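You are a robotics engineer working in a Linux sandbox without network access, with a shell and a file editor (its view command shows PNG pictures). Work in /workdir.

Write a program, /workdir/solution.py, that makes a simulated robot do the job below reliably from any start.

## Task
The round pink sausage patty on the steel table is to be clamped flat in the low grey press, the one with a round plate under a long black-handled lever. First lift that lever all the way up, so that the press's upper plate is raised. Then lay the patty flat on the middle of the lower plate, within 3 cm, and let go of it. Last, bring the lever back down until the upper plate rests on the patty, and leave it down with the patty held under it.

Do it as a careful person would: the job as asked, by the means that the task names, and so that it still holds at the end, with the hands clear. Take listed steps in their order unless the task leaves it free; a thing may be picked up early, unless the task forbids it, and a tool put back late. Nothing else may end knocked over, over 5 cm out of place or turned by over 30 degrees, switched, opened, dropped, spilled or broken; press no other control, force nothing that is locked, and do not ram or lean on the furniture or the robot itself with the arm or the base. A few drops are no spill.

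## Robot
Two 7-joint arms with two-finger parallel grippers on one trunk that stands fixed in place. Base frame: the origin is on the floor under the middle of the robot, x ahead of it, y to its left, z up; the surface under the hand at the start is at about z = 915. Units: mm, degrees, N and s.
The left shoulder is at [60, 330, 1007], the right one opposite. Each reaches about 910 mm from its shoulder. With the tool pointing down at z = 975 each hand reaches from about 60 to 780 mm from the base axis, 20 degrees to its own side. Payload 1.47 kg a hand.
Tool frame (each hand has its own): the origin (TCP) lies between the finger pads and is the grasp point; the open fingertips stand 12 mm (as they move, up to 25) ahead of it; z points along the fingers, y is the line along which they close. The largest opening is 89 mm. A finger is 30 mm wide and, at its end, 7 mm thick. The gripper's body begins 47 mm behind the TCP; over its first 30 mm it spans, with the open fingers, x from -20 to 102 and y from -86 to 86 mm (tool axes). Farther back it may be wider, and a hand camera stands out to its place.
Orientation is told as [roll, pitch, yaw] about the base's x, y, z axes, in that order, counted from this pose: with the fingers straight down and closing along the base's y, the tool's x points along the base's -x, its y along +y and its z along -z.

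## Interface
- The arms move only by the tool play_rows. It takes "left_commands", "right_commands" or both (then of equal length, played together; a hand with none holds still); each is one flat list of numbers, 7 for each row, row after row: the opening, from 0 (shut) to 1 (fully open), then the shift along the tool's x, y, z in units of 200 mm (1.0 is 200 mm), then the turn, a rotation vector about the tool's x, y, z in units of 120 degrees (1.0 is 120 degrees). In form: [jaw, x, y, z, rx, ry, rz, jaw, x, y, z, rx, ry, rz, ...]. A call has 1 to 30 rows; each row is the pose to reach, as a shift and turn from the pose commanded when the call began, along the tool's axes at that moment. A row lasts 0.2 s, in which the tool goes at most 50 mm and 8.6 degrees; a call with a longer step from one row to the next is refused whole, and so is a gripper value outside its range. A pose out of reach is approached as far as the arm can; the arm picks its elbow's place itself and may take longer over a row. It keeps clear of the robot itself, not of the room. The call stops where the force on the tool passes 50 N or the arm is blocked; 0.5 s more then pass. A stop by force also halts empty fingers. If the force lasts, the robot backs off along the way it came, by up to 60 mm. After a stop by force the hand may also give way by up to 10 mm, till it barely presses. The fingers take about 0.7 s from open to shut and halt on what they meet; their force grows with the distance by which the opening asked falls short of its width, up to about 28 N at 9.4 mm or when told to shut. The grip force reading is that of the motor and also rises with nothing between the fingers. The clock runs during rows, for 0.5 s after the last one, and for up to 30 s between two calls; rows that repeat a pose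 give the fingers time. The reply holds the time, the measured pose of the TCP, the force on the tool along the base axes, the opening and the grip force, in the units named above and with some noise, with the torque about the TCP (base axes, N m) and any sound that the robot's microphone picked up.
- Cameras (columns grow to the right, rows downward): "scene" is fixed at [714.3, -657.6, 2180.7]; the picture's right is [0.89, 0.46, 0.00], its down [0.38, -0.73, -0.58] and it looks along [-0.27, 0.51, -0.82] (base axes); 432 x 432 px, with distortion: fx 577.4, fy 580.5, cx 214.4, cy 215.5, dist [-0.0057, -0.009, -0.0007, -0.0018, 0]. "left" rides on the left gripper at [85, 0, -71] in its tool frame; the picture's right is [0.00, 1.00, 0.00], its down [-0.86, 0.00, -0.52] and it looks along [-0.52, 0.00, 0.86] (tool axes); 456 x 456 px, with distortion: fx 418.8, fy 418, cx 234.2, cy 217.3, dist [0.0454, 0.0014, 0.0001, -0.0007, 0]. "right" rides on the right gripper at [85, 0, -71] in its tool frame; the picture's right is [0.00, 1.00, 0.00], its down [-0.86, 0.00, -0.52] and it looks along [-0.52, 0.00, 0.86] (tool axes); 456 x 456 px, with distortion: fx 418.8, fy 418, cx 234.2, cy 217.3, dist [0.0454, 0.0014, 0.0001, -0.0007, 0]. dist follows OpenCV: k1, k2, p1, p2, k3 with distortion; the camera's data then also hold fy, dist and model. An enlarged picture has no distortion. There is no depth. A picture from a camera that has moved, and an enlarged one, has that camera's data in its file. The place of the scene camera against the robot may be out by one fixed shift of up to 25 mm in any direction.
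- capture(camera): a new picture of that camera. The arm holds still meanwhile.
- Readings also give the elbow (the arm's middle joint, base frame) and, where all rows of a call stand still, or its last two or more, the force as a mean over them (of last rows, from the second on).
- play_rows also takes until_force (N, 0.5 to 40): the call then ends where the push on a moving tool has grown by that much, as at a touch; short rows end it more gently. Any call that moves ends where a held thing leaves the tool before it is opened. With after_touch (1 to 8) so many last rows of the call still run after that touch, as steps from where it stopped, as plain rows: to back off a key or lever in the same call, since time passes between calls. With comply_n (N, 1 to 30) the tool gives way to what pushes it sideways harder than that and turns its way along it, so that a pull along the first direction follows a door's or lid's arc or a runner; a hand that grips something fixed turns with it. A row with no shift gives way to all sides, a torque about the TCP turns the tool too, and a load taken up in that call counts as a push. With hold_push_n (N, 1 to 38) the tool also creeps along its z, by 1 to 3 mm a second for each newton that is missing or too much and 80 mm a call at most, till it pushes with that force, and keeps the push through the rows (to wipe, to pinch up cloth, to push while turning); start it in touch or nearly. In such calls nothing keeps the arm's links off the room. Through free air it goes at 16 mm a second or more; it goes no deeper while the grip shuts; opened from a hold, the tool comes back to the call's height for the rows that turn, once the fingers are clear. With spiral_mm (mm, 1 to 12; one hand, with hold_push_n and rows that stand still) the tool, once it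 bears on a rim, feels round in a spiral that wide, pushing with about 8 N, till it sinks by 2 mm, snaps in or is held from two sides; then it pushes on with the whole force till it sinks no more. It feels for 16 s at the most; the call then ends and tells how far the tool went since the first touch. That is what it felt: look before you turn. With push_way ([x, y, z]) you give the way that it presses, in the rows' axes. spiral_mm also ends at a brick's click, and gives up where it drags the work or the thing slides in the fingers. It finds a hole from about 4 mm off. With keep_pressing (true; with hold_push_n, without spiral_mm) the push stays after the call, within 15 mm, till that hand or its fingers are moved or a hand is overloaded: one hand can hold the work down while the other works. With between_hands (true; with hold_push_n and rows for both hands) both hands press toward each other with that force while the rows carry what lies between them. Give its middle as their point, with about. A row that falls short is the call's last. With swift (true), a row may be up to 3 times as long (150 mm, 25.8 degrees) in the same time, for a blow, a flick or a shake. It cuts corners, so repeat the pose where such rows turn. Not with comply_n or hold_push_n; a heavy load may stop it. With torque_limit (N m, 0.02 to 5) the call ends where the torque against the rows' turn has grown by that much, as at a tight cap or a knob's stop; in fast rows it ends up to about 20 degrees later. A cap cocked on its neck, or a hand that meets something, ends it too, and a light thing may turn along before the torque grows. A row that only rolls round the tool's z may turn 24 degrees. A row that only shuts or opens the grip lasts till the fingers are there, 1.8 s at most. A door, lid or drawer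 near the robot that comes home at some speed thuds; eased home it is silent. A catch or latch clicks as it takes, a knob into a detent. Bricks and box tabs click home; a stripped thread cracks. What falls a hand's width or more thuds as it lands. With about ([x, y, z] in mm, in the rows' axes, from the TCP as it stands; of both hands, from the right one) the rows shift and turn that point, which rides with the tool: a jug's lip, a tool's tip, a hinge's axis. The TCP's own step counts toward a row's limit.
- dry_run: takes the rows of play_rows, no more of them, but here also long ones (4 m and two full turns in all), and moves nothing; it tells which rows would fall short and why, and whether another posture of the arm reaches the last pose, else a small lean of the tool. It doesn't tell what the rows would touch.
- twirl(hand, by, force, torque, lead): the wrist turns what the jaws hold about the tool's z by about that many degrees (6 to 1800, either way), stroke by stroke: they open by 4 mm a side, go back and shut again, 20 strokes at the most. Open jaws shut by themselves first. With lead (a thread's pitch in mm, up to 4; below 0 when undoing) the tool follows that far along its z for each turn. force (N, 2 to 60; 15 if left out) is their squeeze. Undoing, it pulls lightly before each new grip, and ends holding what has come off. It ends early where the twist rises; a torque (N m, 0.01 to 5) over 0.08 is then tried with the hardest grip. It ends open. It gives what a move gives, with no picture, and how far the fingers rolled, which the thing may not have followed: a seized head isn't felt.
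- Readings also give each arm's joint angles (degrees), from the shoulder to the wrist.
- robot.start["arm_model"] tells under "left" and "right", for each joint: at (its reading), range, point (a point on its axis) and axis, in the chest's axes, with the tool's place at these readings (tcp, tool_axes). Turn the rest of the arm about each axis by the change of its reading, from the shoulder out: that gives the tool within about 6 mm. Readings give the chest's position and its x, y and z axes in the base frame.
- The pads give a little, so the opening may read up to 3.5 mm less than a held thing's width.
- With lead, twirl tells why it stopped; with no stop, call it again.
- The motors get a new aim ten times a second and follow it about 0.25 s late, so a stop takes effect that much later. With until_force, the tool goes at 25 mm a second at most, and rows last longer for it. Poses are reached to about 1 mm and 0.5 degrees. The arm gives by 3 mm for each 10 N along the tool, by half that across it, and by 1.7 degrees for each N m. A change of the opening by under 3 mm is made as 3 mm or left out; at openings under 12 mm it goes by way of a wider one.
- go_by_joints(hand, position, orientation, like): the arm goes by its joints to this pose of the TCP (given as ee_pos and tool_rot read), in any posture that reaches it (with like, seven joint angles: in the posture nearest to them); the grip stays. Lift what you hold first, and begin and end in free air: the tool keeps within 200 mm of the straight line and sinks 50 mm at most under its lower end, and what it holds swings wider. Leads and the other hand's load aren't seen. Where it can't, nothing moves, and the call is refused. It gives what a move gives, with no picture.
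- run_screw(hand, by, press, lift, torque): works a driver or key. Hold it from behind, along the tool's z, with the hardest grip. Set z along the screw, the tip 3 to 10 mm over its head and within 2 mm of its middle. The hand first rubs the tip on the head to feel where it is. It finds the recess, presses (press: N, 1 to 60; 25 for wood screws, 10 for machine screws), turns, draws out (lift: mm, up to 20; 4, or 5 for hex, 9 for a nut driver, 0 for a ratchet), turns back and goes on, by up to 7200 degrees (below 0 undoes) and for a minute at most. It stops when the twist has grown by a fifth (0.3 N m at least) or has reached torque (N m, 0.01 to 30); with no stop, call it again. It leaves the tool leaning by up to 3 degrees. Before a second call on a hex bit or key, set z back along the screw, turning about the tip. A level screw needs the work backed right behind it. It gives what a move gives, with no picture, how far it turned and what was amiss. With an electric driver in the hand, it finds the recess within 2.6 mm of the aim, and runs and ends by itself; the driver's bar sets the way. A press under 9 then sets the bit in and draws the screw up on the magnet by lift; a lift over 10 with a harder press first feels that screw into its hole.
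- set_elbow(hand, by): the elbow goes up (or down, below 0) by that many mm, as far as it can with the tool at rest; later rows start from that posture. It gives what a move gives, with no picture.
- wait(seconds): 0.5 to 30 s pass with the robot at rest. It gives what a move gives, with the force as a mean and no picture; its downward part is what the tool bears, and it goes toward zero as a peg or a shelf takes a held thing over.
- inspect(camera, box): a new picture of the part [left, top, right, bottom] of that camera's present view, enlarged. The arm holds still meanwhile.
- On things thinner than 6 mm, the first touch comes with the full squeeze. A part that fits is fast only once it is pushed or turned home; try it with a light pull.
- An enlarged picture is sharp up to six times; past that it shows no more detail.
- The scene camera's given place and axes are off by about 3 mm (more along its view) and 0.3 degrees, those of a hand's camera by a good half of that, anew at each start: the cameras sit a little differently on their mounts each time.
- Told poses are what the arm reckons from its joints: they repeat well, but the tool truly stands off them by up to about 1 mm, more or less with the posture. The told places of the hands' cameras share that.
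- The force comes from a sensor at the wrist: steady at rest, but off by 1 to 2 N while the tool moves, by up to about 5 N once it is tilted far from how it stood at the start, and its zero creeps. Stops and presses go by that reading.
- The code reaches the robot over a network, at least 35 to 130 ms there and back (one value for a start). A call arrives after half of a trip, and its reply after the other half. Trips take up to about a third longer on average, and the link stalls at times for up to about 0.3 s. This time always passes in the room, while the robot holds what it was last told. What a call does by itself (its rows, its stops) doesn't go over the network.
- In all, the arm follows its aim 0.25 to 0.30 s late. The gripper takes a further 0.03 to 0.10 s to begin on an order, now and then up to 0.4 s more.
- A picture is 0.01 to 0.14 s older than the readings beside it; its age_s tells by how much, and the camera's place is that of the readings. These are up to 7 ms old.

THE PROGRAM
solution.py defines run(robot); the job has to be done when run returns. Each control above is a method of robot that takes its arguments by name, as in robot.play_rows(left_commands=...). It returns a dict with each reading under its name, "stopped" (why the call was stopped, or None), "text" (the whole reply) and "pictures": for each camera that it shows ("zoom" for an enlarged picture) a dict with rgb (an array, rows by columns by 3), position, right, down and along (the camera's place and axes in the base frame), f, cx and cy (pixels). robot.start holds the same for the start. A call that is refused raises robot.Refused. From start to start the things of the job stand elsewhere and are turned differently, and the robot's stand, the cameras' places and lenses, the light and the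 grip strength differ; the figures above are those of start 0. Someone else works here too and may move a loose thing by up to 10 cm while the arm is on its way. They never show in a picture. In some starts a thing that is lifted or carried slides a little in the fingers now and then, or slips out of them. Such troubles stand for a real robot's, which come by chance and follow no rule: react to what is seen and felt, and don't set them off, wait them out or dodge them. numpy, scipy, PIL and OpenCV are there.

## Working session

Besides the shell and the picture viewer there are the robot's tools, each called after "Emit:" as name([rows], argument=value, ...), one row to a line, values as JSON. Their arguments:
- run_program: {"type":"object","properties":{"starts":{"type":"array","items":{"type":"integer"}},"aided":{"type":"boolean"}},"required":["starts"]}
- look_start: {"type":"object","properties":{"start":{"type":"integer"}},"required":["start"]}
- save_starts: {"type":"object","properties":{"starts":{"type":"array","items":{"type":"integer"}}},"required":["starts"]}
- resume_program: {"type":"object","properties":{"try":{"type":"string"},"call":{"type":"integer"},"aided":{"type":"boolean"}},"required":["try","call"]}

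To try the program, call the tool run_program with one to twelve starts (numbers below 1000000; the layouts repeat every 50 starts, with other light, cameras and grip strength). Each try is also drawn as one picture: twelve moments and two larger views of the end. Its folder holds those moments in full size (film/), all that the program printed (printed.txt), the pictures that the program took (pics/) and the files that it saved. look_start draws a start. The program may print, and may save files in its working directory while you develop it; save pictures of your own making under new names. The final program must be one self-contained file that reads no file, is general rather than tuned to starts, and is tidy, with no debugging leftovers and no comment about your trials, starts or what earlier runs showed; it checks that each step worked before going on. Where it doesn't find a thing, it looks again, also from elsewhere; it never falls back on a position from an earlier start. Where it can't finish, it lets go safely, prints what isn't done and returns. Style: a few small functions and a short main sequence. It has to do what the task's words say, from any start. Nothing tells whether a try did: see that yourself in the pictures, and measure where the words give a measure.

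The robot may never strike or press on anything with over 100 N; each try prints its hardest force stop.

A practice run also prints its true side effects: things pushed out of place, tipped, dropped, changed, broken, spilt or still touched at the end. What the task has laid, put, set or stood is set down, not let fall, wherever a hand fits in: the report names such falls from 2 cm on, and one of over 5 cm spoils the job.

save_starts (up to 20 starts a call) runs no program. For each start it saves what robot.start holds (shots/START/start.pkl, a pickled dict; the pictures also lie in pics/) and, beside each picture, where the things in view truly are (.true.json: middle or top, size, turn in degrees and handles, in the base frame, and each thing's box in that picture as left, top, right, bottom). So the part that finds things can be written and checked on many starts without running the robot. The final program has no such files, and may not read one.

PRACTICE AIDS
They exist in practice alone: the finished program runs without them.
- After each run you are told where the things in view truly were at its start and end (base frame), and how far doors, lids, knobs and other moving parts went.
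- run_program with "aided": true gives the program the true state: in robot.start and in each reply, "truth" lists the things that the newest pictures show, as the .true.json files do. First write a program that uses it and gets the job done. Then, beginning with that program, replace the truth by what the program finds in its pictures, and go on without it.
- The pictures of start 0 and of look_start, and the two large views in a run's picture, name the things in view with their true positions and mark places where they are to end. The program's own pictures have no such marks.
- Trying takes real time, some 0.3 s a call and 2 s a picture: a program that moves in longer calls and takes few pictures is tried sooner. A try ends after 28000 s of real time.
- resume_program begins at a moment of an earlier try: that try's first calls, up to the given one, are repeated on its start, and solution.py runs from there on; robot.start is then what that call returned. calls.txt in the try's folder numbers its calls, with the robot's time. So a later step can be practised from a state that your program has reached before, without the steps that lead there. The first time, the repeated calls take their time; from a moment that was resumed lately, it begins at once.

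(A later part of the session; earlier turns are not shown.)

```bash
cd /workdir && cat src/e_job.py
```

```text
# ---------------------------------------------------------------- the job

def look_at(body, press, place):
    """A hand camera's picture of a place, or None where no hand gets there."""
    plan = body.plan(press, view_task(press, place))
    if plan is None:
        return None
    body.take_up(press, plan)
    return body.picture(plan.hand)


def press_pictures(body):
    """Pictures in which to search for the press: as the robot stands, then with the arms drawn back."""
    yield body.picture("scene")
    yield from (body.picture(hand) for hand in HANDS)
    body.park(Press(5000, 0, 0))
    yield body.picture("scene")
    yield from (body.picture(hand) for hand in HANDS)


def locate_press(body):
    """Find the press from afar, measure it from nearby, and correct the scene camera's place by it."""
    for picture in press_pictures(body):
        rough = fit_press(picture, press_guesses(picture))
        if rough is not None:
            break
    else:
        raise Trouble("the press was not found")
    rough.doubt = 25
    for along in (150, 90, 200):
        picture = look_at(body, rough, rough.to_base(on_lever(0, along)))
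        press = picture and fit_press(picture, rough.stand + rng.uniform(-1, 1, (8000, 3)) * [45, 45, 4])
        if press is not None:
            note_fruit(picture, press)
            body.park(press)
            picture = body.picture("scene")
            from_afar = fit_press(picture, press.stand + rng.uniform(-1, 1, (8000, 3)) * [45, 45, 3])
            if from_afar is not None:
                body.scene_shift = press.to_base(PLATE) - from_afar.to_base(PLATE)
            picture["position"] += body.scene_shift
            note_fruit(picture, press)
            press.patty = find_patty(picture, on_bench(press))
            return press
    raise Trouble("the press could not be measured")


def feel_lever(body, press, hand, way, idle_force):
    """The lever's angle and the torque with which it resists the finger that pushes its handle."""
    place, axes = body.pose(hand)
    place, ahead = press.to_own(place) - HINGE, axes[:, 2] @ press.axes
    pad = place - ahead * place[1] / ahead[1]
    radius, slack = np.linalg.norm(pad), body.read(hand, "opening") / 2 - HANDLE_RADIUS
    lead = (radius - BAR_END) * np.sin(np.radians(HANDLE_BEND)) + way * slack
    force = (body.read(hand, "force") - idle_force) @ press.axes
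    return np.degrees(np.arctan2(pad[2], pad[0]) - lead / radius), way * np.cross(pad, force)[1]


def seat_depth(body, press, hand):
    """How far the fingertips reach past the middle of the handle."""
    place, axes = body.pose(hand)
    across, _, ahead = press.axes[:, 1] @ axes
    return press.to_own(place)[1] * np.sign(ahead) + fingertip(JAW_CAGE) * abs(ahead) + 15 * abs(across)


def turn_hand(body, press, plan, told, start, end):
    """Move the hand along the handle's arc between two angles; gives the pose told last, or None if stopped."""
    places, axes = cage_poses(press, plan.choice[None], np.linspace(start, end, 4)[1:])
    moved = body.follow(plan.hand, places, axes, 14, told, until_force=40)
    return (places[0, -1], axes[0, -1]) if moved else None


def swing_lever(body, press, plan, goal):
    """With a finger on each face of the handle, swing the lever and ease off; True if it bore at the goal.

    Where the handle works its way toward the fingertips, easing off on the way seats it anew."""
    body.grip(plan.hand, JAW_CAGE)
    way, idle_force = 1 if goal == LEVER_UP else -1, body.read(plan.hand, "force")
    aim, told, stops = press.angle, None, 0
    for _ in range(70):
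        step = np.clip(way * (goal - press.angle) - 3, 0.6, 9)
        told = turn_hand(body, press, plan, told, aim, aim + way * step)
        angle, torque = feel_lever(body, press, plan.hand, way, idle_force)
        swinging = told and way * (angle - press.angle) > 5
        if swinging:
            if torque < LEAST_FRICTION:
                return False
            press.friction = torque
        press.angle, left, excess = angle, way * (goal - angle), torque - press.friction
        aim, stops = (aim + way * step, stops) if told else (angle, stops + 1)
        if excess > BEARING_TORQUE * (1 if left < 1.5 else 3) or left < -5 or stops > 3:
            break
        if swinging and seat_depth(body, press, plan.hand) < 9:
            aim, told = angle, turn_hand(body, press, plan, told, aim, angle)
    turn_hand(body, press, plan, told, aim, press.angle)
    return excess > BEARING_TORQUE and left < 1.5


def work_lever(body, press, goal):
    """Take the handle between the fingers, swing the lever till it bears, and let go; True if it did."""
    plan = body.plan(press, lever_task(press, goal))
    if plan is None:
        raise Trouble("no hand can reach the lever")
    hand = plan.hand
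    body.take_up(press, plan)
    bears = (body.follow(hand, plan.places[1:3], plan.axes[1:3], 20, until_force=8)
             and body.grip(hand, HANDLE_RADIUS) > 1.5 * HANDLE_RADIUS
             and swing_lever(body, press, plan, goal))
    body.let_go(press, hand, JAW_CLEAR)
    body.park(press)
    return bears


def set_lever(body, press, goal):
    """Bring the lever to its goal, and see that it stays there."""
    for _ in range(4):
        done = work_lever(body, press, goal)
        seen = lever_angle(body.picture("scene"), press)
        if done and (seen is None or abs(seen - press.angle) < 12):
            return
        if seen is not None:
            press.angle = seen
    raise Trouble(f"the lever stands at about {press.angle:.0f} degrees, not at {goal:.0f}")


def seek_patty(body, press, hint, misses):
    """Look for the patty with the scene camera, then with the hands' cameras: at the hint, then all over."""
    body.park(press)
    picture = body.picture("scene")
    note_fruit(picture, press)
    patty = find_patty(picture, apart_from(on_bench(press), misses, 30))
    for spot in [hint, *press.to_base(LOOKOUTS)]:
        if patty is None:
            picture = look_at(body, press, spot)
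            patty = picture and find_patty(picture, on_bench(press), 0.6)
    if patty is None:
        raise Trouble("it was not found")
    return patty


def plan_move(body, press, patty):
    """The patty's next move: onto the plate or, where that is tight, to a spot from which it is easier."""
    plate = press.to_base(PLATE)
    plan = body.plan(press, carry_task(press, patty, plate))
    move, room = Move(carry_task, plate, plan), plan.room if plan else 0
    detours = [(carry_task, spot, plate, 0.5) for spot in apart_from(press.to_base(RELAYS), [patty, *press.fruit], 80)]
    detours += [(slide_task, spot, spot, 0.35) for spot in slide_spots(press, patty)[:8]]
    for task, spot, onward_goal, enough in detours:
        if room < enough + 0.4 * (move.task is slide_task):
            first = body.plan(press, task(press, patty, spot), EFFORTS[:2])
            onward = first and body.plan(press, carry_task(press, spot, onward_goal), EFFORTS[:2])
            if onward and min(first.room, onward.room) - 0.1 > room:
                move, room = Move(task, spot, first), min(first.room, onward.room) - 0.1
    return move


def home_in(body, press, move, patty):
    """Fit the plan to the patty as the hand sees it, come nearer, and see that it is still there; else None."""
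    plan, hand = move.plan, move.plan.hand
    body.take_up(press, plan)
    picture = body.picture(hand)
    note_fruit(picture, press)
    seen = find_patty(picture, on_bench(press, patty, 200))
    if seen is None or np.linalg.norm(seen - patty) > 20:
        return None
    space = body.space(press, hand, body.jaw[hand])
    ways = screen(space, move.task(press, seen, move.goal).ways(plan.choice[None]))
    if rate(space, ways, body.read(hand, "joint angles")[None], 10)[0][0] < min(0.35, plan.room / 3):
        return None
    if body.follow(hand, ways.places[0, :GRASP], plan.axes[:GRASP], 15, until_force=8):
        again = find_patty(body.picture(hand), on_bench(press, seen, 200))
        if again is not None and (np.abs((again - seen) @ plan.axes[GRASP]) < [10, 3, 10]).all():
            return plan._replace(places=ways.places[0])
    body.follow(hand, ways.places[0, HOVER], plan.axes[HOVER], 15)
    return None


def ease_down(body, hand, place, axes):
    """Move the last stretch slowly, and stop at a touch; True if that was at the place."""
    for _ in range(2):
        body.follow(hand, place, axes, 2, until_force=4)
        if np.linalg.norm(body.pose(hand)[0] - place) < 5:
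            return True
    return False


def lift_patty(body, plan):
    """Close the fingers lightly on the patty and lift; True if it came along."""
    hand = plan.hand
    return (any(body.grip(hand, opening) > opening + 1.3 for opening in (JAW_PATTY, JAW_PATTY - 3.1))
            and body.follow(hand, plan.places[LIFTED], plan.axes[LIFTED], 8) and body.holds(hand))


def carry_patty(body, plan, goal):
    """Carry the held patty over the goal and lower it; if the way is barred, lower it where it is."""
    hand, places, axes = plan.hand, plan.places, plan.axes
    if body.follow(hand, places[LIFTED + 1:OVER + 1], axes[LIFTED + 1:OVER + 1], 20):
        end = places[LAID] - 2 * UP
    else:
        end = np.r_[body.pose(hand)[0][:2], places[LAID, 2] - goal[2] + TABLE]
    if body.holds(hand):
        ease_down(body, hand, end, body.pose(hand)[1])


def slide_patty(body, plan):
    """Bear lightly on the patty that the fingertips touch, and draw it along."""
    shift = body.pose(plan.hand)[0] - UP - plan.places[GRASP]
    body.follow(plan.hand, plan.places[[GRASP, LAID]] + shift, plan.axes[[GRASP, LAID]], 5, until_force=8)


def move_patty(body, press, patty):
    """Move the patty toward the plate once. Gives where it was looked for afterwards, and where it showed."""
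    move = plan_move(body, press, patty)
    if move.plan is None:
        return patty, None
    hand, plan = move.plan.hand, home_in(body, press, move, patty)
    if plan is not None:
        down = ease_down(body, hand, plan.places[GRASP], plan.axes[GRASP])
        if move.task is slide_task:
            slide_patty(body, plan)
        elif down and lift_patty(body, plan):
            carry_patty(body, plan, move.goal)
        else:
            press.vain_pinches.append((patty, plan.axes[GRASP, :, 1]))
        patty = np.r_[body.pose(hand)[0][:2], TABLE]
        body.let_go(press, hand, plan.opening)
    return patty, find_patty(body.picture(hand), on_bench(press, patty, 200))


def lay_patty(body, press):
    """Get the patty onto the middle of the lower plate, and see it lying there."""
    plate, patty, misses = press.to_base(PLATE), None, []
    hint, press.patty = plate if press.patty is None else press.patty, None
    for _ in range(25):
        if patty is None:
            patty = seek_patty(body, press, hint, misses)
        if np.linalg.norm(patty - plate) < NEAR_ENOUGH:
            return
        hint, patty = move_patty(body, press, patty)
        if patty is None:
            misses.append(hint)
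        if len(misses) > 7:
            break
    raise Trouble("it could not be brought onto the plate")


def is_clamped(body, press):
    """The lever came to bear before the plates met, and the patty doesn't show beside them."""
    plate = press.to_base(PLATE)
    press.patty = find_patty(body.picture("scene"), apart_from(on_bench(press, plate, 140), [plate], 30), 0.6)
    return press.patty is None and press.angle > LEVER_EMPTY + 0.5


def run(robot):
    body = Body(robot)
    try:
        press = locate_press(body)
        for _ in range(3):
            set_lever(body, press, LEVER_UP)
            lay_patty(body, press)
            set_lever(body, press, LEVER_ON_PATTY)
            if is_clamped(body, press):
                return
        raise Trouble("it did not stay under the upper plate")
    except (Trouble, robot.Refused) as trouble:
        print("The patty is not clamped in the press:", trouble)
```

Emit:
run_program(starts=[157,173,130,207,91,141,64,76])

```text
start 157: the program ran to its end; ended at 344 s after 126 calls; force stops 0; side effects: none; picture: runs/027_start157/film.png
truly, at the start (base frame, mm): tortilla press lever middle [770.0, 58.0, 978.0], turned to 95.0 degrees (shut 0.0, open 102.0); sausage patty middle [507.0, -333.0, 921.0], turned 130.0 degrees; tortilla press plate top [686.0, 62.0, 930.0], turned 88.0 degrees; citrus press lever middle [558.0, -353.0, 1294.0], turned to -0.0 degrees (shut 0.0, open 110.0); can of tomato soup middle [355.0, 381.0, 971.0], turned 88.0 degrees; can of tomato soup middle [354.0, 477.0, 971.0], turned 88.0 degrees; can opener head middle [667.0, 403.0, 1147.0], slid to 0.0 (shut 0.0, open 85.0); dough ball middle [358.0, -124.0, 939.0], turned 88.0 degrees; can opener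 crank middle [673.0, 457.0, 1274.0], turned to 0.0 degrees (shut 0.0, open 360.0); blender plug middle [241.0, -620.0, 990.0], turned 88.0 degrees; blender jug middle [434.0, -683.0, 1168.0], turned 88.0 degrees; blender lid middle [432.0, -708.0, 1277.0], turned 88.0 degrees; dough ball middle [361.0, -44.0, 939.0], turned 88.0 degrees; dough ball middle [365.0, 36.0, 939.0], turned 88.0 degrees; small cookie sheet middle [361.0, -44.0, 927.0], turned 88.0 degrees; blender cord middle [294.0, -651.0, 928.0]
truly, at the end (base frame, mm): tortilla press lever middle [770.0, 58.0, 982.0], turned to 93.6 degrees (shut 0.0, open 102.0); sausage patty middle [507.0, -333.0, 921.0], turned 130.0 degrees; tortilla press plate top [686.0, 62.0, 930.0], turned 88.0 degrees
truly, parts that move: tortilla press lever turns from 0 (shut) to 102 (open) degrees: 95 at the start, 93.6 to 95.1 on the way, 93.6 at the end; citrus press lever turns from 0 (shut) to 110 (open) degrees: -0 at the start, -0 to -0 on the way, -0 at the end; can opener head slides from 0 (shut) to 85 (open) mm: 0 at the start, 0 to 0 on the way, 0 at the end; can opener crank turns from 0 (shut) to 360 (open) degrees: 0 at the start, 0 to 0 on the way, 0 at the end
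The patty is not clamped in the press: the lever stands at about 6 degrees, not at 100

start 173: the program ran to its end; ended at 321 s after 150 calls; force stops 0; side effects: none; picture: runs/027_start173/film.png
truly, at the start (base frame, mm): tortilla press lever middle [750.0, 225.0, 978.0], turned to 95.0 degrees (shut 0.0, open 102.0); sausage patty middle [507.0, -190.0, 921.0], turned 40.0 degrees; tortilla press plate top [667.0, 219.0, 930.0], turned 94.0 degrees; citrus press lever middle [584.0, -207.0, 1294.0], turned to -0.0 degrees (shut 0.0, open 110.0); blender plug middle [298.0, -506.0, 990.0], turned 94.0 degrees; blender jug middle [496.0, -548.0, 1168.0], turned 94.0 degrees; blender lid middle [497.0, -573.0, 1277.0], turned 94.0 degrees; blender cord middle [354.0, -532.0, 928.0]; blender middle [497.0, -573.0, 990.0], turned 94.0 degrees; blender speed dial middle [590.0, -567.0, 1000.0], turned to 0.0 degrees (shut 0.0, open 120.0); dough ball middle [360.0, -1.0, 939.0], turned 94.0 degrees; dough ball middle [350.0, 159.0, 939.0], turned 94.0 degrees
truly, at the end (base frame, mm): tortilla press lever middle [751.0, 225.0, 965.0], turned to 99.3 degrees (shut 0.0, open 102.0); sausage patty middle [666.0, 218.0, 936.0], turned 134.0 degrees; tortilla press plate top [667.0, 219.0, 930.0], turned 94.0 degrees
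truly, parts that move: tortilla press lever turns from 0 (shut) to 102 (open) degrees: 95 at the start, -0 to 99.9 on the way, 99.3 at the end; citrus press lever turns from 0 (shut) to 110 (open) degrees: -0 at the start, -0 to -0 on the way, -0 at the end; blender speed dial turns from 0 (shut) to 120 (open) degrees: 0 at the start, 0 to 0 on the way, 0 at the end; can opener head slides from 0 (shut) to 85 (open) mm: 0 at the start, 0 to 0 on the way, 0 at the end

start 130: the program ran to its end; ended at 601 s after 266 calls; force stops 0; side effects: none; picture: runs/027_start130/film.png
truly, at the start (base frame, mm): tortilla press lever middle [735.0, 227.0, 978.0], turned to 95.0 degrees (shut 0.0, open 102.0); sausage patty middle [436.0, -147.0, 921.0], turned 104.0 degrees; tortilla press plate top [652.0, 218.0, 930.0], turned 96.0 degrees; citrus press lever middle [587.0, -211.0, 1294.0], turned to -0.0 degrees (shut 0.0, open 110.0); blender plug middle [314.0, -522.0, 990.0], turned 96.0 degrees; blender jug middle [514.0, -556.0, 1168.0], turned 96.0 degrees; blender cord middle [371.0, -546.0, 928.0]; blender middle [517.0, -581.0, 990.0], turned 96.0 degrees; dough ball middle [355.0, -15.0, 939.0], turned 96.0 degrees
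truly, at the end (base frame, mm): tortilla press lever middle [736.0, 227.0, 966.0], turned to 99.2 degrees (shut 0.0, open 102.0); sausage patty middle [650.0, 217.0, 936.0], turned 134.0 degrees; tortilla press plate top [652.0, 218.0, 930.0], turned 96.0 degrees
truly, parts that move: tortilla press lever turns from 0 (shut) to 102 (open) degrees: 95 at the start, -0 to 100.2 on the way, 99.2 at the end; citrus press lever turns from 0 (shut) to 110 (open) degrees: -0 at the start, -0 to -0 on the way, -0 at the end; can opener crank turns from 0 (shut) to 360 (open) degrees: 0 at the start, 0 to 0 on the way, 0 at the end; can opener head slides from 0 (shut) to 85 (open) mm: 0 at the start, 0 to 0 on the way, 0 at the end; rolling pin drawer slides from 0 (shut) to 338 (open) mm: 0 at the start, 0 to 0 on the way, 0 at the end; scoop drawer slides from 0 (shut) to 338 (open) mm: 0 at the start, 0 to 0 on the way, 0 at the end
The patty is not clamped in the press: the lever stands at about 16 degrees, not at 1

start 207: the program ran to its end; ended at 300 s after 107 calls; force stops 0; side effects: none; picture: runs/027_start207/film.png
truly, at the start (base frame, mm): tortilla press lever middle [770.0, 58.0, 978.0], turned to 95.0 degrees (shut 0.0, open 102.0); sausage patty middle [507.0, -333.0, 921.0], turned 130.0 degrees; citrus press lever middle [558.0, -353.0, 1294.0], turned to -0.0 degrees (shut 0.0, open 110.0); can of tomato soup middle [352.0, 380.0, 971.0], turned 86.0 degrees; can of tomato soup middle [354.0, 477.0, 971.0], turned 88.0 degrees; dough ball middle [358.0, -124.0, 939.0], turned 88.0 degrees; dough ball middle [361.0, -44.0, 939.0], turned 88.0 degrees; dough ball middle [365.0, 36.0, 939.0], turned 88.0 degrees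; small cookie sheet middle [361.0, -44.0, 927.0], turned 88.0 degrees
truly, at the end (base frame, mm): tortilla press lever middle [770.0, 58.0, 980.0], turned to 94.4 degrees (shut 0.0, open 102.0); sausage patty middle [507.0, -333.0, 921.0], turned 130.0 degrees; tortilla press plate top [686.0, 62.0, 930.0], turned 88.0 degrees
truly, parts that move: tortilla press lever turns from 0 (shut) to 102 (open) degrees: 95 at the start, 94.4 to 95 on the way, 94.4 at the end; citrus press lever turns from 0 (shut) to 110 (open) degrees: -0 at the start, -0 to -0 on the way, -0 at the end; rolling pin drawer slides from 0 (shut) to 338 (open) mm: 0 at the start, 0 to 0 on the way, 0 at the end
The patty is not clamped in the press: the lever stands at about 4 degrees, not at 100

start 91: the program ran to its end; ended at 435 s after 218 calls; force stops 0; side effects: none; picture: runs/027_start91/film.png
truly, at the start (base frame, mm): tortilla press lever middle [432.0, -126.0, 978.0], turned to 95.0 degrees (shut 0.0, open 102.0); sausage patty middle [685.0, 220.0, 921.0], turned -154.0 degrees; tortilla press plate top [516.0, -128.0, 930.0], turned -91.0 degrees; juice glass middle [390.0, 465.0, 958.0], turned -91.0 degrees; citrus press lever middle [636.0, 289.0, 1294.0], turned to -0.0 degrees (shut 0.0, open 110.0); orange half middle [496.0, 145.0, 933.0], turned -91.0 degrees; orange half middle [518.0, 59.0, 933.0], turned -91.0 degrees
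truly, at the end (base frame, mm): tortilla press lever middle [431.0, -126.0, 965.0], turned to 99.6 degrees (shut 0.0, open 102.0); sausage patty middle [516.0, -130.0, 936.0], turned 108.0 degrees; tortilla press plate top [516.0, -128.0, 930.0], turned -91.0 degrees
truly, parts that move: tortilla press lever turns from 0 (shut) to 102 (open) degrees: 95 at the start, -0 to 100.3 on the way, 99.6 at the end; citrus press lever turns from 0 (shut) to 110 (open) degrees: -0 at the start, -0 to -0 on the way, -0 at the end; rolling pin drawer slides from 0 (shut) to 338 (open) mm: 0 at the start, 0 to 0 on the way, 0 at the end; scoop drawer slides from 0 (shut) to 338 (open) mm: 0 at the start, 0 to 0 on the way, 0 at the end

start 141: the program ran to its end; ended at 270 s after 130 calls; force stops 0; side effects: none; picture: runs/027_start141/film.png
truly, at the start (base frame, mm): tortilla press lever middle [432.0, -126.0, 978.0], turned to 95.0 degrees (shut 0.0, open 102.0); sausage patty middle [685.0, 220.0, 921.0], turned -154.0 degrees; tortilla press plate top [516.0, -128.0, 930.0], turned -91.0 degrees; juice glass middle [390.0, 465.0, 958.0], turned -91.0 degrees; citrus press lever middle [636.0, 289.0, 1294.0], turned to -0.0 degrees (shut 0.0, open 110.0); orange half middle [496.0, 145.0, 933.0], turned -91.0 degrees; can opener crank middle [537.0, -523.0, 1274.0], turned to 0.0 degrees (shut 0.0, open 360.0); orange half middle [518.0, 59.0, 933.0], turned -91.0 degrees
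truly, at the end (base frame, mm): tortilla press lever middle [431.0, -126.0, 966.0], turned to 99.2 degrees (shut 0.0, open 102.0); sausage patty middle [515.0, -131.0, 937.0], turned 127.0 degrees; tortilla press plate top [516.0, -128.0, 930.0], turned -91.0 degrees
truly, parts that move: tortilla press lever turns from 0 (shut) to 102 (open) degrees: 95 at the start, -0 to 100.1 on the way, 99.2 at the end; citrus press lever turns from 0 (shut) to 110 (open) degrees: -0 at the start, -0 to -0 on the way, -0 at the end; can opener crank turns from 0 (shut) to 360 (open) degrees: 0 at the start, 0 to 0 on the way, 0 at the end; can opener head slides from 0 (shut) to 85 (open) mm: 0 at the start, 0 to 0 on the way, 0 at the end; rolling pin drawer slides from 0 (shut) to 338 (open) mm: 0 at the start, 0 to 0 on the way, 0 at the end; scoop drawer slides from 0 (shut) to 338 (open) mm: 0 at the start, 0 to 0 on the way, 0 at the end

start 64: the program ran to its end; ended at 229 s after 121 calls; force stops 0; side effects: none; picture: runs/027_start64/film.png
truly, at the start (base frame, mm): tortilla press lever middle [466.0, -94.0, 978.0], turned to 95.0 degrees (shut 0.0, open 102.0); sausage patty middle [567.0, 190.0, 921.0], turned -98.0 degrees; tortilla press plate top [549.0, -98.0, 930.0], turned -93.0 degrees; orange half middle [433.0, 220.0, 933.0], turned -93.0 degrees; juice glass middle [439.0, 498.0, 958.0], turned -93.0 degrees; citrus press lever middle [680.0, 316.0, 1294.0], turned to -0.0 degrees (shut 0.0, open 110.0); orange half middle [453.0, 133.0, 933.0], turned -93.0 degrees
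truly, at the end (base frame, mm): tortilla press lever middle [465.0, -94.0, 965.0], turned to 99.3 degrees (shut 0.0, open 102.0); sausage patty middle [552.0, -99.0, 936.0], turned -128.0 degrees; tortilla press plate top [549.0, -98.0, 930.0], turned -93.0 degrees
truly, parts that move: tortilla press lever turns from 0 (shut) to 102 (open) degrees: 95 at the start, -0 to 100.1 on the way, 99.3 at the end; citrus press lever turns from 0 (shut) to 110 (open) degrees: -0 at the start, -0 to -0 on the way, -0 at the end; can opener head slides from 0 (shut) to 85 (open) mm: 0 at the start, 0 to 0 on the way, 0 at the end; rolling pin drawer slides from 0 (shut) to 338 (open) mm: 0 at the start, 0 to 0 on the way, 0 at the end; scoop drawer slides from 0 (shut) to 338 (open) mm: 0 at the start, 0 to 0 on the way, 0 at the end

start 76: the program ran to its end; ended at 231 s after 128 calls; force stops 0; side effects: none; picture: runs/027_start76/film.png
truly, at the start (base frame, mm): tortilla press lever middle [426.0, -58.0, 978.0], turned to 95.0 degrees (shut 0.0, open 102.0); sausage patty middle [566.0, 170.0, 921.0], turned 21.0 degrees; tortilla press plate top [510.0, -55.0, 930.0], turned -88.0 degrees; citrus press lever middle [605.0, 369.0, 1294.0], turned to -0.0 degrees (shut 0.0, open 110.0); orange half middle [441.0, 215.0, 933.0], turned -88.0 degrees; juice glass middle [349.0, 529.0, 958.0], turned -88.0 degrees; orange half middle [468.0, 130.0, 933.0], turned -88.0 degrees; can opener crank middle [555.0, -448.0, 1274.0], turned to 0.0 degrees (shut 0.0, open 360.0); can opener head middle [557.0, -394.0, 1147.0], slid to 0.0 (shut 0.0, open 85.0); scoop drawer middle [497.0, 365.0, 799.0], slid to 0.0 (shut 0.0, open 338.0)
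truly, at the end (base frame, mm): tortilla press lever middle [426.0, -58.0, 966.0], turned to 99.3 degrees (shut 0.0, open 102.0); sausage patty middle [508.0, -57.0, 937.0], turned -48.0 degrees; tortilla press plate top [510.0, -55.0, 930.0], turned -88.0 degrees
truly, parts that move: tortilla press lever turns from 0 (shut) to 102 (open) degrees: 95 at the start, -0 to 100.2 on the way, 99.3 at the end; citrus press lever turns from 0 (shut) to 110 (open) degrees: -0 at the start, -0 to -0 on the way, -0 at the end; can opener crank turns from 0 (shut) to 360 (open) degrees: 0 at the start, 0 to 0 on the way, 0 at the end; can opener head slides from 0 (shut) to 85 (open) mm: 0 at the start, 0 to 0 on the way, 0 at the end; scoop drawer slides from 0 (shut) to 338 (open) mm: 0 at the start, 0 to 0 on the way, 0 at the end; rolling pin drawer slides from 0 (shut) to 338 (open) mm: 0 at the start, 0 to 0 on the way, 0 at the end
```

```bash
cd /workdir; cat dev/log.py; cat dev/lg.sh; cat dev/sw.sh; dev/lg.sh 027_start157 | tail -120
```

```text
# ---- development logging
import time as _t
_print = print
_file = open('log.txt', 'w')
def print(*a):
    _print(*a, file=_file, flush=True)
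    if str(a[0]).startswith('The '): _print(*a)
np.set_printoptions(suppress=True, precision=1, linewidth=200)
class _Log:
    def __init__(s, r): s.r, s.start, s.Refused, s.n = r, r.start, r.Refused, 0
    def __getattr__(s, name):
        def call(**kw):
            s.n += 1
            try: L = getattr(s.r, name)(**kw)
            except s.r.Refused as e:
                print(f'#{s.n}', name, 'REFUSED', e, {k: np.round(v, 1) if isinstance(v, list) and len(v) < 9 else v for k, v in kw.items() if 'commands' not in k}); raise
            if name in ('capture', 'inspect'): print(f'#{s.n}', name, kw, *[(t['name'][-6:], t.get('now'), t['centre']) for t in L.get('truth', []) if t['name'] in ('tortilla press lever', 'sausage patty')]); return L
            h = kw.get('hand') or ('left' if 'left_commands' in kw else 'right')
            x = f"n{len(kw[h + '_commands']) // 7}" if name == 'play_rows' else 'dq%.0f' % np.abs(np.array(kw['like']) - L[h + '_joint angles']).max() if 'like' in kw else ''
            print(f'#{s.n}', name[:4], x, L['time_s'], h[0], L[h + '_ee_pos'], L[h + '_tool_rot'], 'F', L[h + '_force'], 'op', L[h + '_opening'], L[h + '_grip_force'], 'q', np.round(L[h + '_joint angles']).astype(int), (L['stopped'] or '')[:110], *[f"LEVER {t['now']}" for t in L.get('truth', []) if t['name'] == 'tortilla press lever'])
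            if 'short' in L['text']: print('   TEXT', L['text'][:300])
            return L
        return call
def _show(v):
    if isinstance(v, Press): return f'Press {v.stand} fruit {v.fruit}'
    if isinstance(v, Plan): return f'Plan {v.hand} score {v.score:.2f} room {v.room:.2f} choice {(v.choice * 100).round()} q {v.q.round()}'
    if callable(v): return v.__name__
    if isinstance(v, tuple): return '(' + ', '.join(map(_show, v)) + ')'
    return str(v)
def _trace(name, extra=None):
    f = globals()[name]
    def g(*a, **k):
        t = _t.process_time(); v = f(*a, **k)
        print('>>', name, _show(v), extra(*a) if extra else '', f'[{_t.process_time() - t:.1f}s]'); return v
    globals()[name] = g
for _n in 'feel_lever fit_press lever_angle search find_patty plan_move ease_down lift_patty carry_patty home_in is_clamped'.split(): _trace(_n)
_trace('note_fruit', lambda p, press: press.fruit)
_trace('work_lever', lambda b, press, g: f'angle {press.angle:.1f}')
_fd = find_disc
def find_disc(pic, im, c, r, h):
    v = _fd(pic, im, c, r, h)
    if r == PATTY_RADIUS: print('   disc', v[0], round(v[1], 2))
    return v
_run = run
def run(robot): _run(_Log(robot))
#!/bin/sh
# lg.sh run  -> compact log
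sed -E 's/, /,/g; s/ +/ /g; s/\[ /[/g; s/; the commanded.*//; s/stopped in row/STOP/; s/\((left|right) hand\)//' /workdir/runs/$1/log.txt
#!/bin/sh
/workdir/dev/lg.sh $1 | sed -E 's/([0-9]\.[0-9])[0-9]+/\1/g; s/ \[0.0s\]//; s/ q \[[^]]*\] / /' | tr '\n' ' ' | sed 's/#/\n#/g' | cut -c1-190; echo
#50 go_by_joints REFUSED it found no way there; nothing moved {'hand': 'left','position': array([514. , 26.2,1297.9]),'orientation': array([113.5, -6.6,-169.2]),'like': array([-53.8,-22.8, 58. ,125.8,135.2, 91.9,-15.9])}
#51 go_b dq4 148.1 l [511.1,-15.6,1324.1] [80.5,-11.5,-152.8] F [0.5,1.3,0.1] op 55.5 0.1 q [-35 -27 46 110 98 58 17] 
#52 go_b dq3 149.6 l [616.0,32.0,1261.1] [76.2,-28.4,-116.6] F [0.1,0.9,0.4] op 55.5 0.0 q [-61 -35 71 108 106 30 42] 
#53 go_b dq9 150.8 l [696.6,71.6,1284.9] [89.9,-38.3,-110.2] F [0.3,1.1,0.5] op 55.5 0.1 q [-85 -38 89 93 132 18 34] 
#54 go_b dq1 152.0 l [786.6,152.5,1221.0] [96.0,-53.7,-100.7] F [0.0,0.7,0.3] op 55.5 0.1 q [-108 -55 95 82 156 15 43] 
#55 go_b dq0 153.4 l [813.1,130.9,1159.6] [90.8,-21.1,-109.2] F [0.4,1.0,0.7] op 55.5 0.0 q [-112 -61 96 86 156 35 15] 
#56 go_b dq1 155.4 l [819.5,119.9,1088.0] [85.6,8.7,-122.5] F [0.1,1.2,0.4] op 55.5 0.1 q [-117 -66 97 90 155 55 -14] 
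#57 go_b dq1 156.7 l [800.8,121.5,1011.2] [77.8,33.7,-141.4] F [0.3,1.6,0.2] op 55.5 0.0 q [-120 -74 96 95 156 77 -39] 
#58 play n6 160.9 l [863.3,58.3,993.4] [77.8,33.7,-141.4] F [0.5,1.5,0.3] op 55.5 0.1 q [-130 -80 100 68 158 62 -35] 
#59 play n3 162.5 l [863.3,58.0,993.5] [77.8,33.8,-141.4] F [0.9,2.0,0.3] op 23.6 28.2 q [-130 -80 100 68 158 62 -35] 
#60 play n3 164.0 l [863.3,58.0,993.5] [77.8,33.8,-141.4] F [0.3,1.5,0.2] op 30.4 0.1 q [-130 -80 100 68 158 62 -35] 
#61 play n4 166.2 l [861.3,67.8,1003.7] [77.4,38.1,-146.8] F [11.7,6.3,-21.1] op 33.4 11.1 q [-133 -80 98 68 158 69 -39] 
>> feel_lever (5.624067514374422,6052.912920164891) [0.0s]
#62 play n3 168.9 l [851.8,81.7,1015.3] [75.5,44.3,-152.5] F [1.9,4.9,-1.1] op 30.4 1.6 q [-134 -78 99 70 156 75 -46] STOP 3 : the arm was blocked (hand on something outside)
>> feel_lever (7.6775230751001375,411.1256691632221) [0.0s]
#63 play n5 172.0 l [861.3,75.4,1009.0] [78.2,39.9,-146.3] F [7.7,1.3,-6.0] op 30.8 4.2 q [-134 -77 101 69 156 69 -43] STOP 5 : the arm was blocked (hand on something outside)
>> feel_lever (6.204580280987499,1994.4393639465468) [0.0s]
#64 play n4 174.3 l [861.7,73.3,1010.4] [78.4,39.1,-145.7] F [18.6,10.7,-21.2] op 34.6 13.7 q [-133 -77 101 69 156 68 -42] 
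>> feel_lever (6.269194599268044,6564.338564095758) [0.0s]
#65 play n3 176.6 l [841.2,61.7,1071.9] [83.8,44.8,-149.9] F [1.5,3.0,-4.3] op 29.6 0.1 q [-134 -73 100 70 157 77 -47] 
>> feel_lever (22.81170950814784,1187.1674142315144) [0.0s]
#66 play n3 179.5 l [818.5,59.2,1111.2] [84.7,51.6,-154.7] F [0.5,1.3,0.2] op 29.6 0.0 q [-133 -70 97 72 156 84 -52] 
>> feel_lever (33.3451091749545,31.074386314929427) [0.0s]
#67 play n3 180.9 l [818.8,60.1,1111.2] [84.7,51.6,-154.7] F [0.7,1.4,0.2] op 55.5 0.1 q [-133 -70 97 72 156 84 -52] 
#68 play n2 182.6 l [806.5,81.7,1112.6] [84.7,51.6,-154.7] F [0.5,1.4,0.4] op 55.5 0.1 q [-132 -70 95 78 156 89 -52] 
#69 go_b dq2 185.0 l [733.1,24.9,1147.8] [55.9,45.4,-179.2] F [0.5,1.3,0.3] op 55.5 0.0 q [-118 -59 88 81 126 88 -43] 
#70 go_b dq3 186.3 l [658.5,36.9,1181.5] [37.2,35.4,172.9] F [0.2,1.0,-0.8] op 55.5 0.0 q [-106 -51 78 84 99 89 -32] 
#71 go_b dq3 187.8 l [589.7,102.1,1208.4] [24.2,26.3,176.4] F [-0.1,0.4,-0.2] op 55.5 0.0 q [-91 -42 68 88 71 89 -21] 
#72 go_b dq0 188.9 l [492.6,154.3,1198.9] [7.7,13.6,175.4] F [-0.3,0.5,-0.4] op 55.5 0.0 q [-78 -43 56 91 50 101 -17] 
#73 go_b dq3 190.2 l [395.3,234.3,1207.4] [-7.0,3.1,-178.2] F [0.1,0.2,0.4] op 55.5 0.1 q [-60 -39 46 95 22 108 -10] 
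#74 go_b dq2 191.5 l [302.3,323.3,1231.1] [-22.7,-4.3,-167.2] F [-0.3,0.2,0.3] op 55.5 0.0 q [-46 -39 36 99 -2 117 -7] 
#75 go_b dq1 192.7 l [197.4,286.8,1314.4] [-14.6,9.6,-174.4] F [-0.4,0.5,0.5] op 55.5 0.1 q [-23 -47 18 89 -1 126 -3] 
#76 go_b dq0 193.9 l [79.7,331.1,1354.9] [0.3,19.9,-179.9] F [-0.6,0.9,-0.4] op 55.5 0.1 q [0 -55 0 80 0 135 0] 
>> work_lever False angle 22.8 [38.0s]
#77 capture {'camera': 'scene'}
>> lever_angle 6.0 [0.0s]
>> search Plan left score 0.17 room 0.35 choice [8. 44. 0. 85. 28. 100. 92.] q [-122. -71. 98. 93. 152. 77. -41.] [0.6s]
>> search Plan right score 0.03 room 0.05 choice [86. 38. 0. 11. 56. 6. 75.] q [57. 52. -52. 86. 155. 46. -64.] [0.6s]
>> search Plan left score 0.19 room 0.37 choice [28. 11. 0. 87. 26. 100. 80.] q [-120. -73. 97. 95. 155. 76. -41.] [3.0s]
>> search Plan right score 0.07 room 0.13 choice [63. 26. 0. 11. 79. 0. 31.] q [-109. -76. 98. 88. 160. 53. -37.] [3.0s]
>> search Plan left score 0.19 room 0.37 choice [9. 16. 0. 87. 27. 100. 80.] q [60. 72. -82. 95. 154. 76. -42.] [4.6s]
>> search Plan right score 0.07 room 0.13 choice [99. 34. 0. 11. 79. 0. 27.] q [71. 77. -83. 88. 161. 53. -36.] [4.4s]
>> search Plan left score 0.19 room 0.38 choice [29. 24. 0. 87. 24. 100. 77.] q [-120. -73. 97. 95. 155. 77. -40.] [4.7s]
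>> search Plan right score 0.07 room 0.13 choice [73. 43. 0. 11. 79. 0. 28.] q [71. 77. -83. 88. 161. 53. -36.] [4.5s]
>> search Plan left score 0.19 room 0.38 choice [8. 16. 0. 87. 25. 100. 78.] q [60. 73. -83. 95. 155. 77. -41.] [4.7s]
>> search Plan right score 0.07 room 0.13 choice [99. 46. 0. 11. 78. 0. 36.] q [70. 75. -82. 88. 160. 53. -38.] [4.5s]
#78 go_b dq1 225.2 l [165.2,231.3,1374.1] [13.2,24.4,175.1] F [-0.3,0.6,-0.3] op 55.5 0.0 q [-9 -50 2 85 24 122 2] 
#79 go_b dq3 226.4 l [248.4,162.8,1415.3] [35.3,29.8,-179.6] F [-0.1,0.8,-0.3] op 55.5 0.0 q [-18 -45 4 89 48 108 2] 
#80 go_b dq3 227.8 l [345.3,86.5,1428.7] [53.7,19.2,-171.2] F [0.2,1.2,-0.2] op 55.5 0.0 q [-38 -36 19 89 71 103 11] 
#81 go_b dq5 229.0 l [441.5,84.5,1465.6] [75.6,4.1,-165.2] F [0.8,1.1,-0.1] op 55.5 0.0 q [-54 -26 34 87 93 97 19] 
#82 go_b dq33 230.8 l [583.8,-48.4,1338.3] [77.9,28.3,-163.6] F [0.6,1.6,0.1] op 55.5 0.0 q [-77 -18 87 89 94 58 -20] 
#83 go_b dq2 233.6 l [799.6,120.2,1012.6] [77.9,34.1,-141.6] F [0.3,1.2,0.1] op 55.5 0.1 q [-121 -71 98 95 154 76 -42] 
#84 play n6 238.5 l [864.2,58.5,996.3] [78.1,34.3,-141.3] F [0.4,1.3,0.3] op 55.5 0.1 q [-131 -78 102 68 157 61 -37] 
#85 play n3 240.1 l [864.4,59.5,996.6] [78.2,34.3,-141.3] F [0.2,1.1,0.8] op 23.9 28.0 q [-131 -78 102 68 156 61 -37] 
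#86 play n3 241.4 l [864.4,59.5,996.6] [78.2,34.3,-141.3] F [0.3,1.4,0.2] op 30.4 0.1 q [-131 -78 102 68 156 61 -37] 
#87 play n3 243.6 l [860.3,68.1,1005.5] [78.1,38.3,-146.0] F [12.3,6.7,-21.1] op 33.8 11.1 q [-133 -78 101 69 156 68 -41] 
>> feel_lever (6.017342890988589,6084.949300395583) [0.0s]
#88 play n3 246.3 l [850.5,80.9,1015.3] [75.8,44.6,-152.1] F [2.7,4.5,0.0] op 30.8 2.0 q [-134 -77 100 71 155 75 -47] STOP 3 : the arm was blocked (hand on something outside)
>> feel_lever (7.842834597077948,159.41587355856097) [0.0s]
#89 play n5 249.4 l [861.1,75.6,1011.0] [78.6,40.4,-145.9] F [3.5,3.1,-4.9] op 31.2 2.2 q [-133 -77 101 69 157 69 -43] STOP 5 : the arm was blocked (hand on something outside)
>> feel_lever (6.581195004172275,1522.0463777157252) [0.0s]
#90 play n4 251.7 l [861.5,73.5,1012.1] [78.7,39.4,-145.6] F [18.9,10.4,-22.1] op 35.0 14.0 q [-133 -77 101 69 157 68 -42] 
>> feel_lever (6.589786208143162,6852.078994413629) [0.0s]
#91 play n3 253.9 l [838.1,59.9,1084.3] [85.0,45.7,-149.0] F [-0.3,1.6,1.6] op 30.0 0.0 q [-133 -72 99 71 157 77 -47] 
>> feel_lever (25.627245801953862,-398.72827796916187) [0.0s]
#92 play n3 255.3 l [838.3,59.1,1078.4] [84.3,45.4,-149.8] F [0.6,1.2,0.3] op 55.9 0.1 q [-133 -73 99 70 157 77 -47] 
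#93 play n3 257.4 l [816.1,91.8,1081.9] [84.3,45.4,-149.8] F [0.5,1.1,-0.1] op 55.9 0.0 q [-130 -71 97 81 156 84 -49] 
#94 go_b dq1 259.8 l [725.1,43.4,1172.5] [68.1,52.9,-170.9] F [0.3,1.3,0.1] op 55.9 0.1 q [-116 -49 96 88 126 84 -56] 
#95 go_b dq1 261.3 l [626.0,49.2,1198.5] [51.4,52.7,163.9] F [0.5,1.2,0.3] op 55.9 0.1 q [-103 -28 94 95 96 84 -63] 
#96 go_b dq2 262.7 l [537.2,99.6,1193.2] [38.4,32.6,163.1] F [0.4,0.5,0.1] op 55.9 0.0 q [-80 -35 62 103 80 95 -44] 
#97 go_b dq0 264.1 l [421.5,176.3,1224.1] [34.7,17.9,176.3] F [0.0,0.9,-0.1] op 55.9 0.0 q [-55 -39 32 110 60 103 -24] 
#98 go_b dq2 265.5 l [296.3,268.7,1226.3] [38.0,1.7,-168.2] F [0.2,0.9,0.2] op 55.9 0.1 q [-28 -44 0 118 40 111 -4] 
#99 go_b dq1 266.6 l [195.4,275.4,1294.3] [14.8,9.4,-178.3] F [-0.2,0.6,-0.6] op 55.9 0.0 q [-16 -50 1 99 21 123 -3] 
#100 go_b dq0 267.9 l [79.5,330.4,1356.6] [0.0,20.1,179.9] F [-0.2,0.4,0.0] op 55.9 0.1 q [0 -55 0 80 0 135 0] 
>> work_lever False angle 6.6 [36.8s]
#101 capture {'camera': 'scene'}
>> lever_angle 6.0 [0.0s]
>> search Plan left score 0.18 room 0.36 choice [32. 15. 1. 86. 31. 100. 93.] q [-121. -67. 101. 94. 150. 74. -44.] [0.6s]
>> search Plan right score 0.06 room 0.12 choice [100. 1. 0. 14. 68. 1. 30.] q [-111. -74. 99. 87. 158. 55. -38.] [0.6s]
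>> search Plan left score 0.19 room 0.37 choice [4. 34. 0. 86. 30. 100. 81.] q [-120. -72. 97. 95. 155. 76. -41.] [3.0s]
>> search Plan right score 0.07 room 0.13 choice [70. 37. 0. 12. 77. 0. 30.] q [-110. -77. 97. 88. 160. 53. -36.] [2.8s]
>> search Plan left score 0.19 room 0.37 choice [33. 41. 0. 87. 24. 100. 75.] q [60. 72. -82. 95. 154. 76. -41.] [4.3s]
>> search Plan right score 0.07 room 0.13 choice [67. 24. 0. 11. 78. 0. 29.] q [71. 76. -83. 88. 160. 53. -37.] [4.4s]
>> search Plan left score 0.19 room 0.38 choice [8. 38. 0. 87. 25. 100. 79.] q [60. 73. -83. 95. 155. 76. -41.] [4.5s]
>> search Plan right score 0.07 room 0.13 choice [62. 49. 0. 12. 79. 0. 30.] q [70. 78. -84. 88. 160. 54. -35.] [4.3s]
>> search Plan left score 0.19 room 0.37 choice [3. 21. 0. 87. 25. 100. 79.] q [-120. -73. 97. 95. 155. 76. -41.] [4.4s]
>> search Plan right score 0.07 room 0.13 choice [58. 0. 0. 11. 78. 0. 32.] q [71. 76. -82. 88. 161. 52. -37.] [4.4s]
#102 go_b dq2 299.3 l [170.5,181.6,1309.9] [16.1,14.6,168.8] F [-0.3,0.3,-0.2] op 55.9 0.1 q [-9 -53 7 98 30 121 1] 
#103 go_b dq3 300.7 l [257.4,80.2,1277.1] [44.8,11.0,174.7] F [0.3,1.1,-0.7] op 55.9 0.0 q [-18 -51 14 117 60 105 2] 
#104 go_b dq4 302.1 l [435.9,44.5,1305.3] [55.1,28.5,-169.8] F [0.1,0.8,-0.1] op 55.9 0.1 q [-45 -46 35 112 82 84 -11] 
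#105 go_b dq18 303.5 l [615.5,128.4,1307.7] [72.7,37.5,-141.8] F [0.2,1.0,0.1] op 55.9 0.1 q [-59 -28 54 107 95 51 -27] 
#106 go_b dq3 305.0 l [706.3,65.7,1199.1] [73.3,40.7,-146.0] F [0.3,0.9,0.0] op 55.9 0.1 q [-98 -56 79 101 130 70 -34] 
#107 go_b dq2 306.3 l [800.7,121.0,1011.5] [78.4,34.3,-141.5] F [0.8,1.1,0.5] op 55.9 0.0 q [-121 -71 99 94 154 76 -43] 
#108 play n6 310.4 l [863.2,58.7,996.8] [78.1,34.0,-141.0] F [0.5,1.3,0.5] op 55.9 0.2 q [-131 -77 102 69 156 61 -37] 
#109 play n3 312.8 l [863.1,58.4,997.3] [78.3,34.3,-141.1] F [0.0,-0.5,2.0] op 23.6 28.0 q [-131 -77 102 69 156 61 -37] 
#110 play n3 314.1 l [863.3,59.4,996.3] [77.8,34.0,-141.3] F [0.6,1.5,0.2] op 30.4 0.1 q [-131 -77 102 68 156 61 -37] 
#111 play n3 316.8 l [860.0,67.4,1006.6] [78.6,38.4,-145.7] F [12.2,6.4,-21.1] op 33.4 11.1 q [-133 -77 101 69 156 68 -42] 
>> feel_lever (6.415818094010999,6064.914552108094) [0.0s]
#112 play n3 319.5 l [850.6,81.6,1018.5] [76.5,45.0,-151.6] F [2.6,5.3,-0.8] op 30.4 1.8 q [-134 -77 99 71 156 75 -47] STOP 3 : the arm was blocked (hand on something outside)
>> feel_lever (8.51836695066567,355.64084040987683) [0.0s]
#113 play n5 322.6 l [860.2,74.1,1011.4] [78.8,40.0,-146.3] F [3.9,3.0,-5.4] op 31.2 3.0 q [-134 -77 101 69 157 69 -43] STOP 5 : the arm was blocked (hand on something outside)
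>> feel_lever (6.936931080452687,1649.9447631704384) [0.0s]
#114 play n4 324.9 l [860.3,72.2,1012.8] [79.1,39.5,-145.3] F [18.6,9.9,-21.6] op 35.0 12.9 q [-133 -77 101 70 157 68 -43] 
>> feel_lever (6.9886873671849035,6657.861656440651) [0.0s]
#115 play n3 327.1 l [835.6,54.8,1085.0] [84.3,46.1,-149.6] F [-0.1,3.3,-2.1] op 30.0 0.0 q [-132 -72 99 71 157 77 -48] 
>> feel_lever (26.697309158420442,423.1787378978429) [0.0s]
#116 play n3 329.2 l [837.0,58.3,1076.5] [83.7,45.7,-149.7] F [1.0,1.1,0.0] op 55.9 0.0 q [-132 -72 99 71 157 77 -48] 
#117 play n4 331.6 l [811.6,95.7,1083.3] [84.7,45.7,-149.0] F [0.8,1.1,0.5] op 55.9 0.1 q [-129 -69 98 83 155 84 -50] 
#118 go_b dq20 334.4 l [677.6,22.9,1218.3] [63.0,46.5,-174.3] F [0.8,1.2,-0.1] op 55.9 0.1 q [-108 -30 102 89 102 70 -48] 
#119 go_b dq3 336.0 l [568.6,87.9,1250.6] [51.5,34.6,176.2] F [0.5,0.9,-0.7] op 55.9 0.1 q [-81 -28 66 97 84 88 -35] 
#120 go_b dq4 337.3 l [459.6,65.0,1291.4] [56.8,25.4,173.5] F [0.8,0.7,0.0] op 55.9 0.0 q [-55 -29 43 103 81 98 -24] 
#121 go_b dq4 338.5 l [357.1,76.5,1317.7] [64.2,14.3,169.5] F [0.6,1.2,-0.2] op 55.9 0.2 q [-30 -31 20 109 77 107 -13] 
#122 go_b dq2 340.5 l [273.8,113.9,1326.9] [72.9,0.4,160.7] F [0.9,1.0,0.2] op 55.9 0.1 q [-6 -32 -1 115 74 117 -2] 
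#123 go_b dq2 341.7 l [209.3,154.9,1310.6] [43.1,3.4,159.5] F [0.3,0.7,-0.1] op 55.9 0.0 q [-7 -39 1 103 50 125 -2] 
#124 go_b dq0 343.0 l [156.2,233.7,1321.7] [17.3,8.5,166.7] F [0.1,0.5,-0.6] op 55.9 0.1 q [-3 -47 0 92 25 130 -1] 
#125 go_b dq0 344.2 l [80.5,329.9,1355.6] [0.2,19.9,179.9] F [-0.6,0.1,-0.4] op 55.9 0.0 q [0 -55 0 80 0 135 0] 
>> work_lever False angle 7.0 [35.7s]
#126 capture {'camera': 'scene'}
>> lever_angle 6.5 [0.0s]
The patty is not clamped in the press: the lever stands at about 6 degrees,not at 100
```

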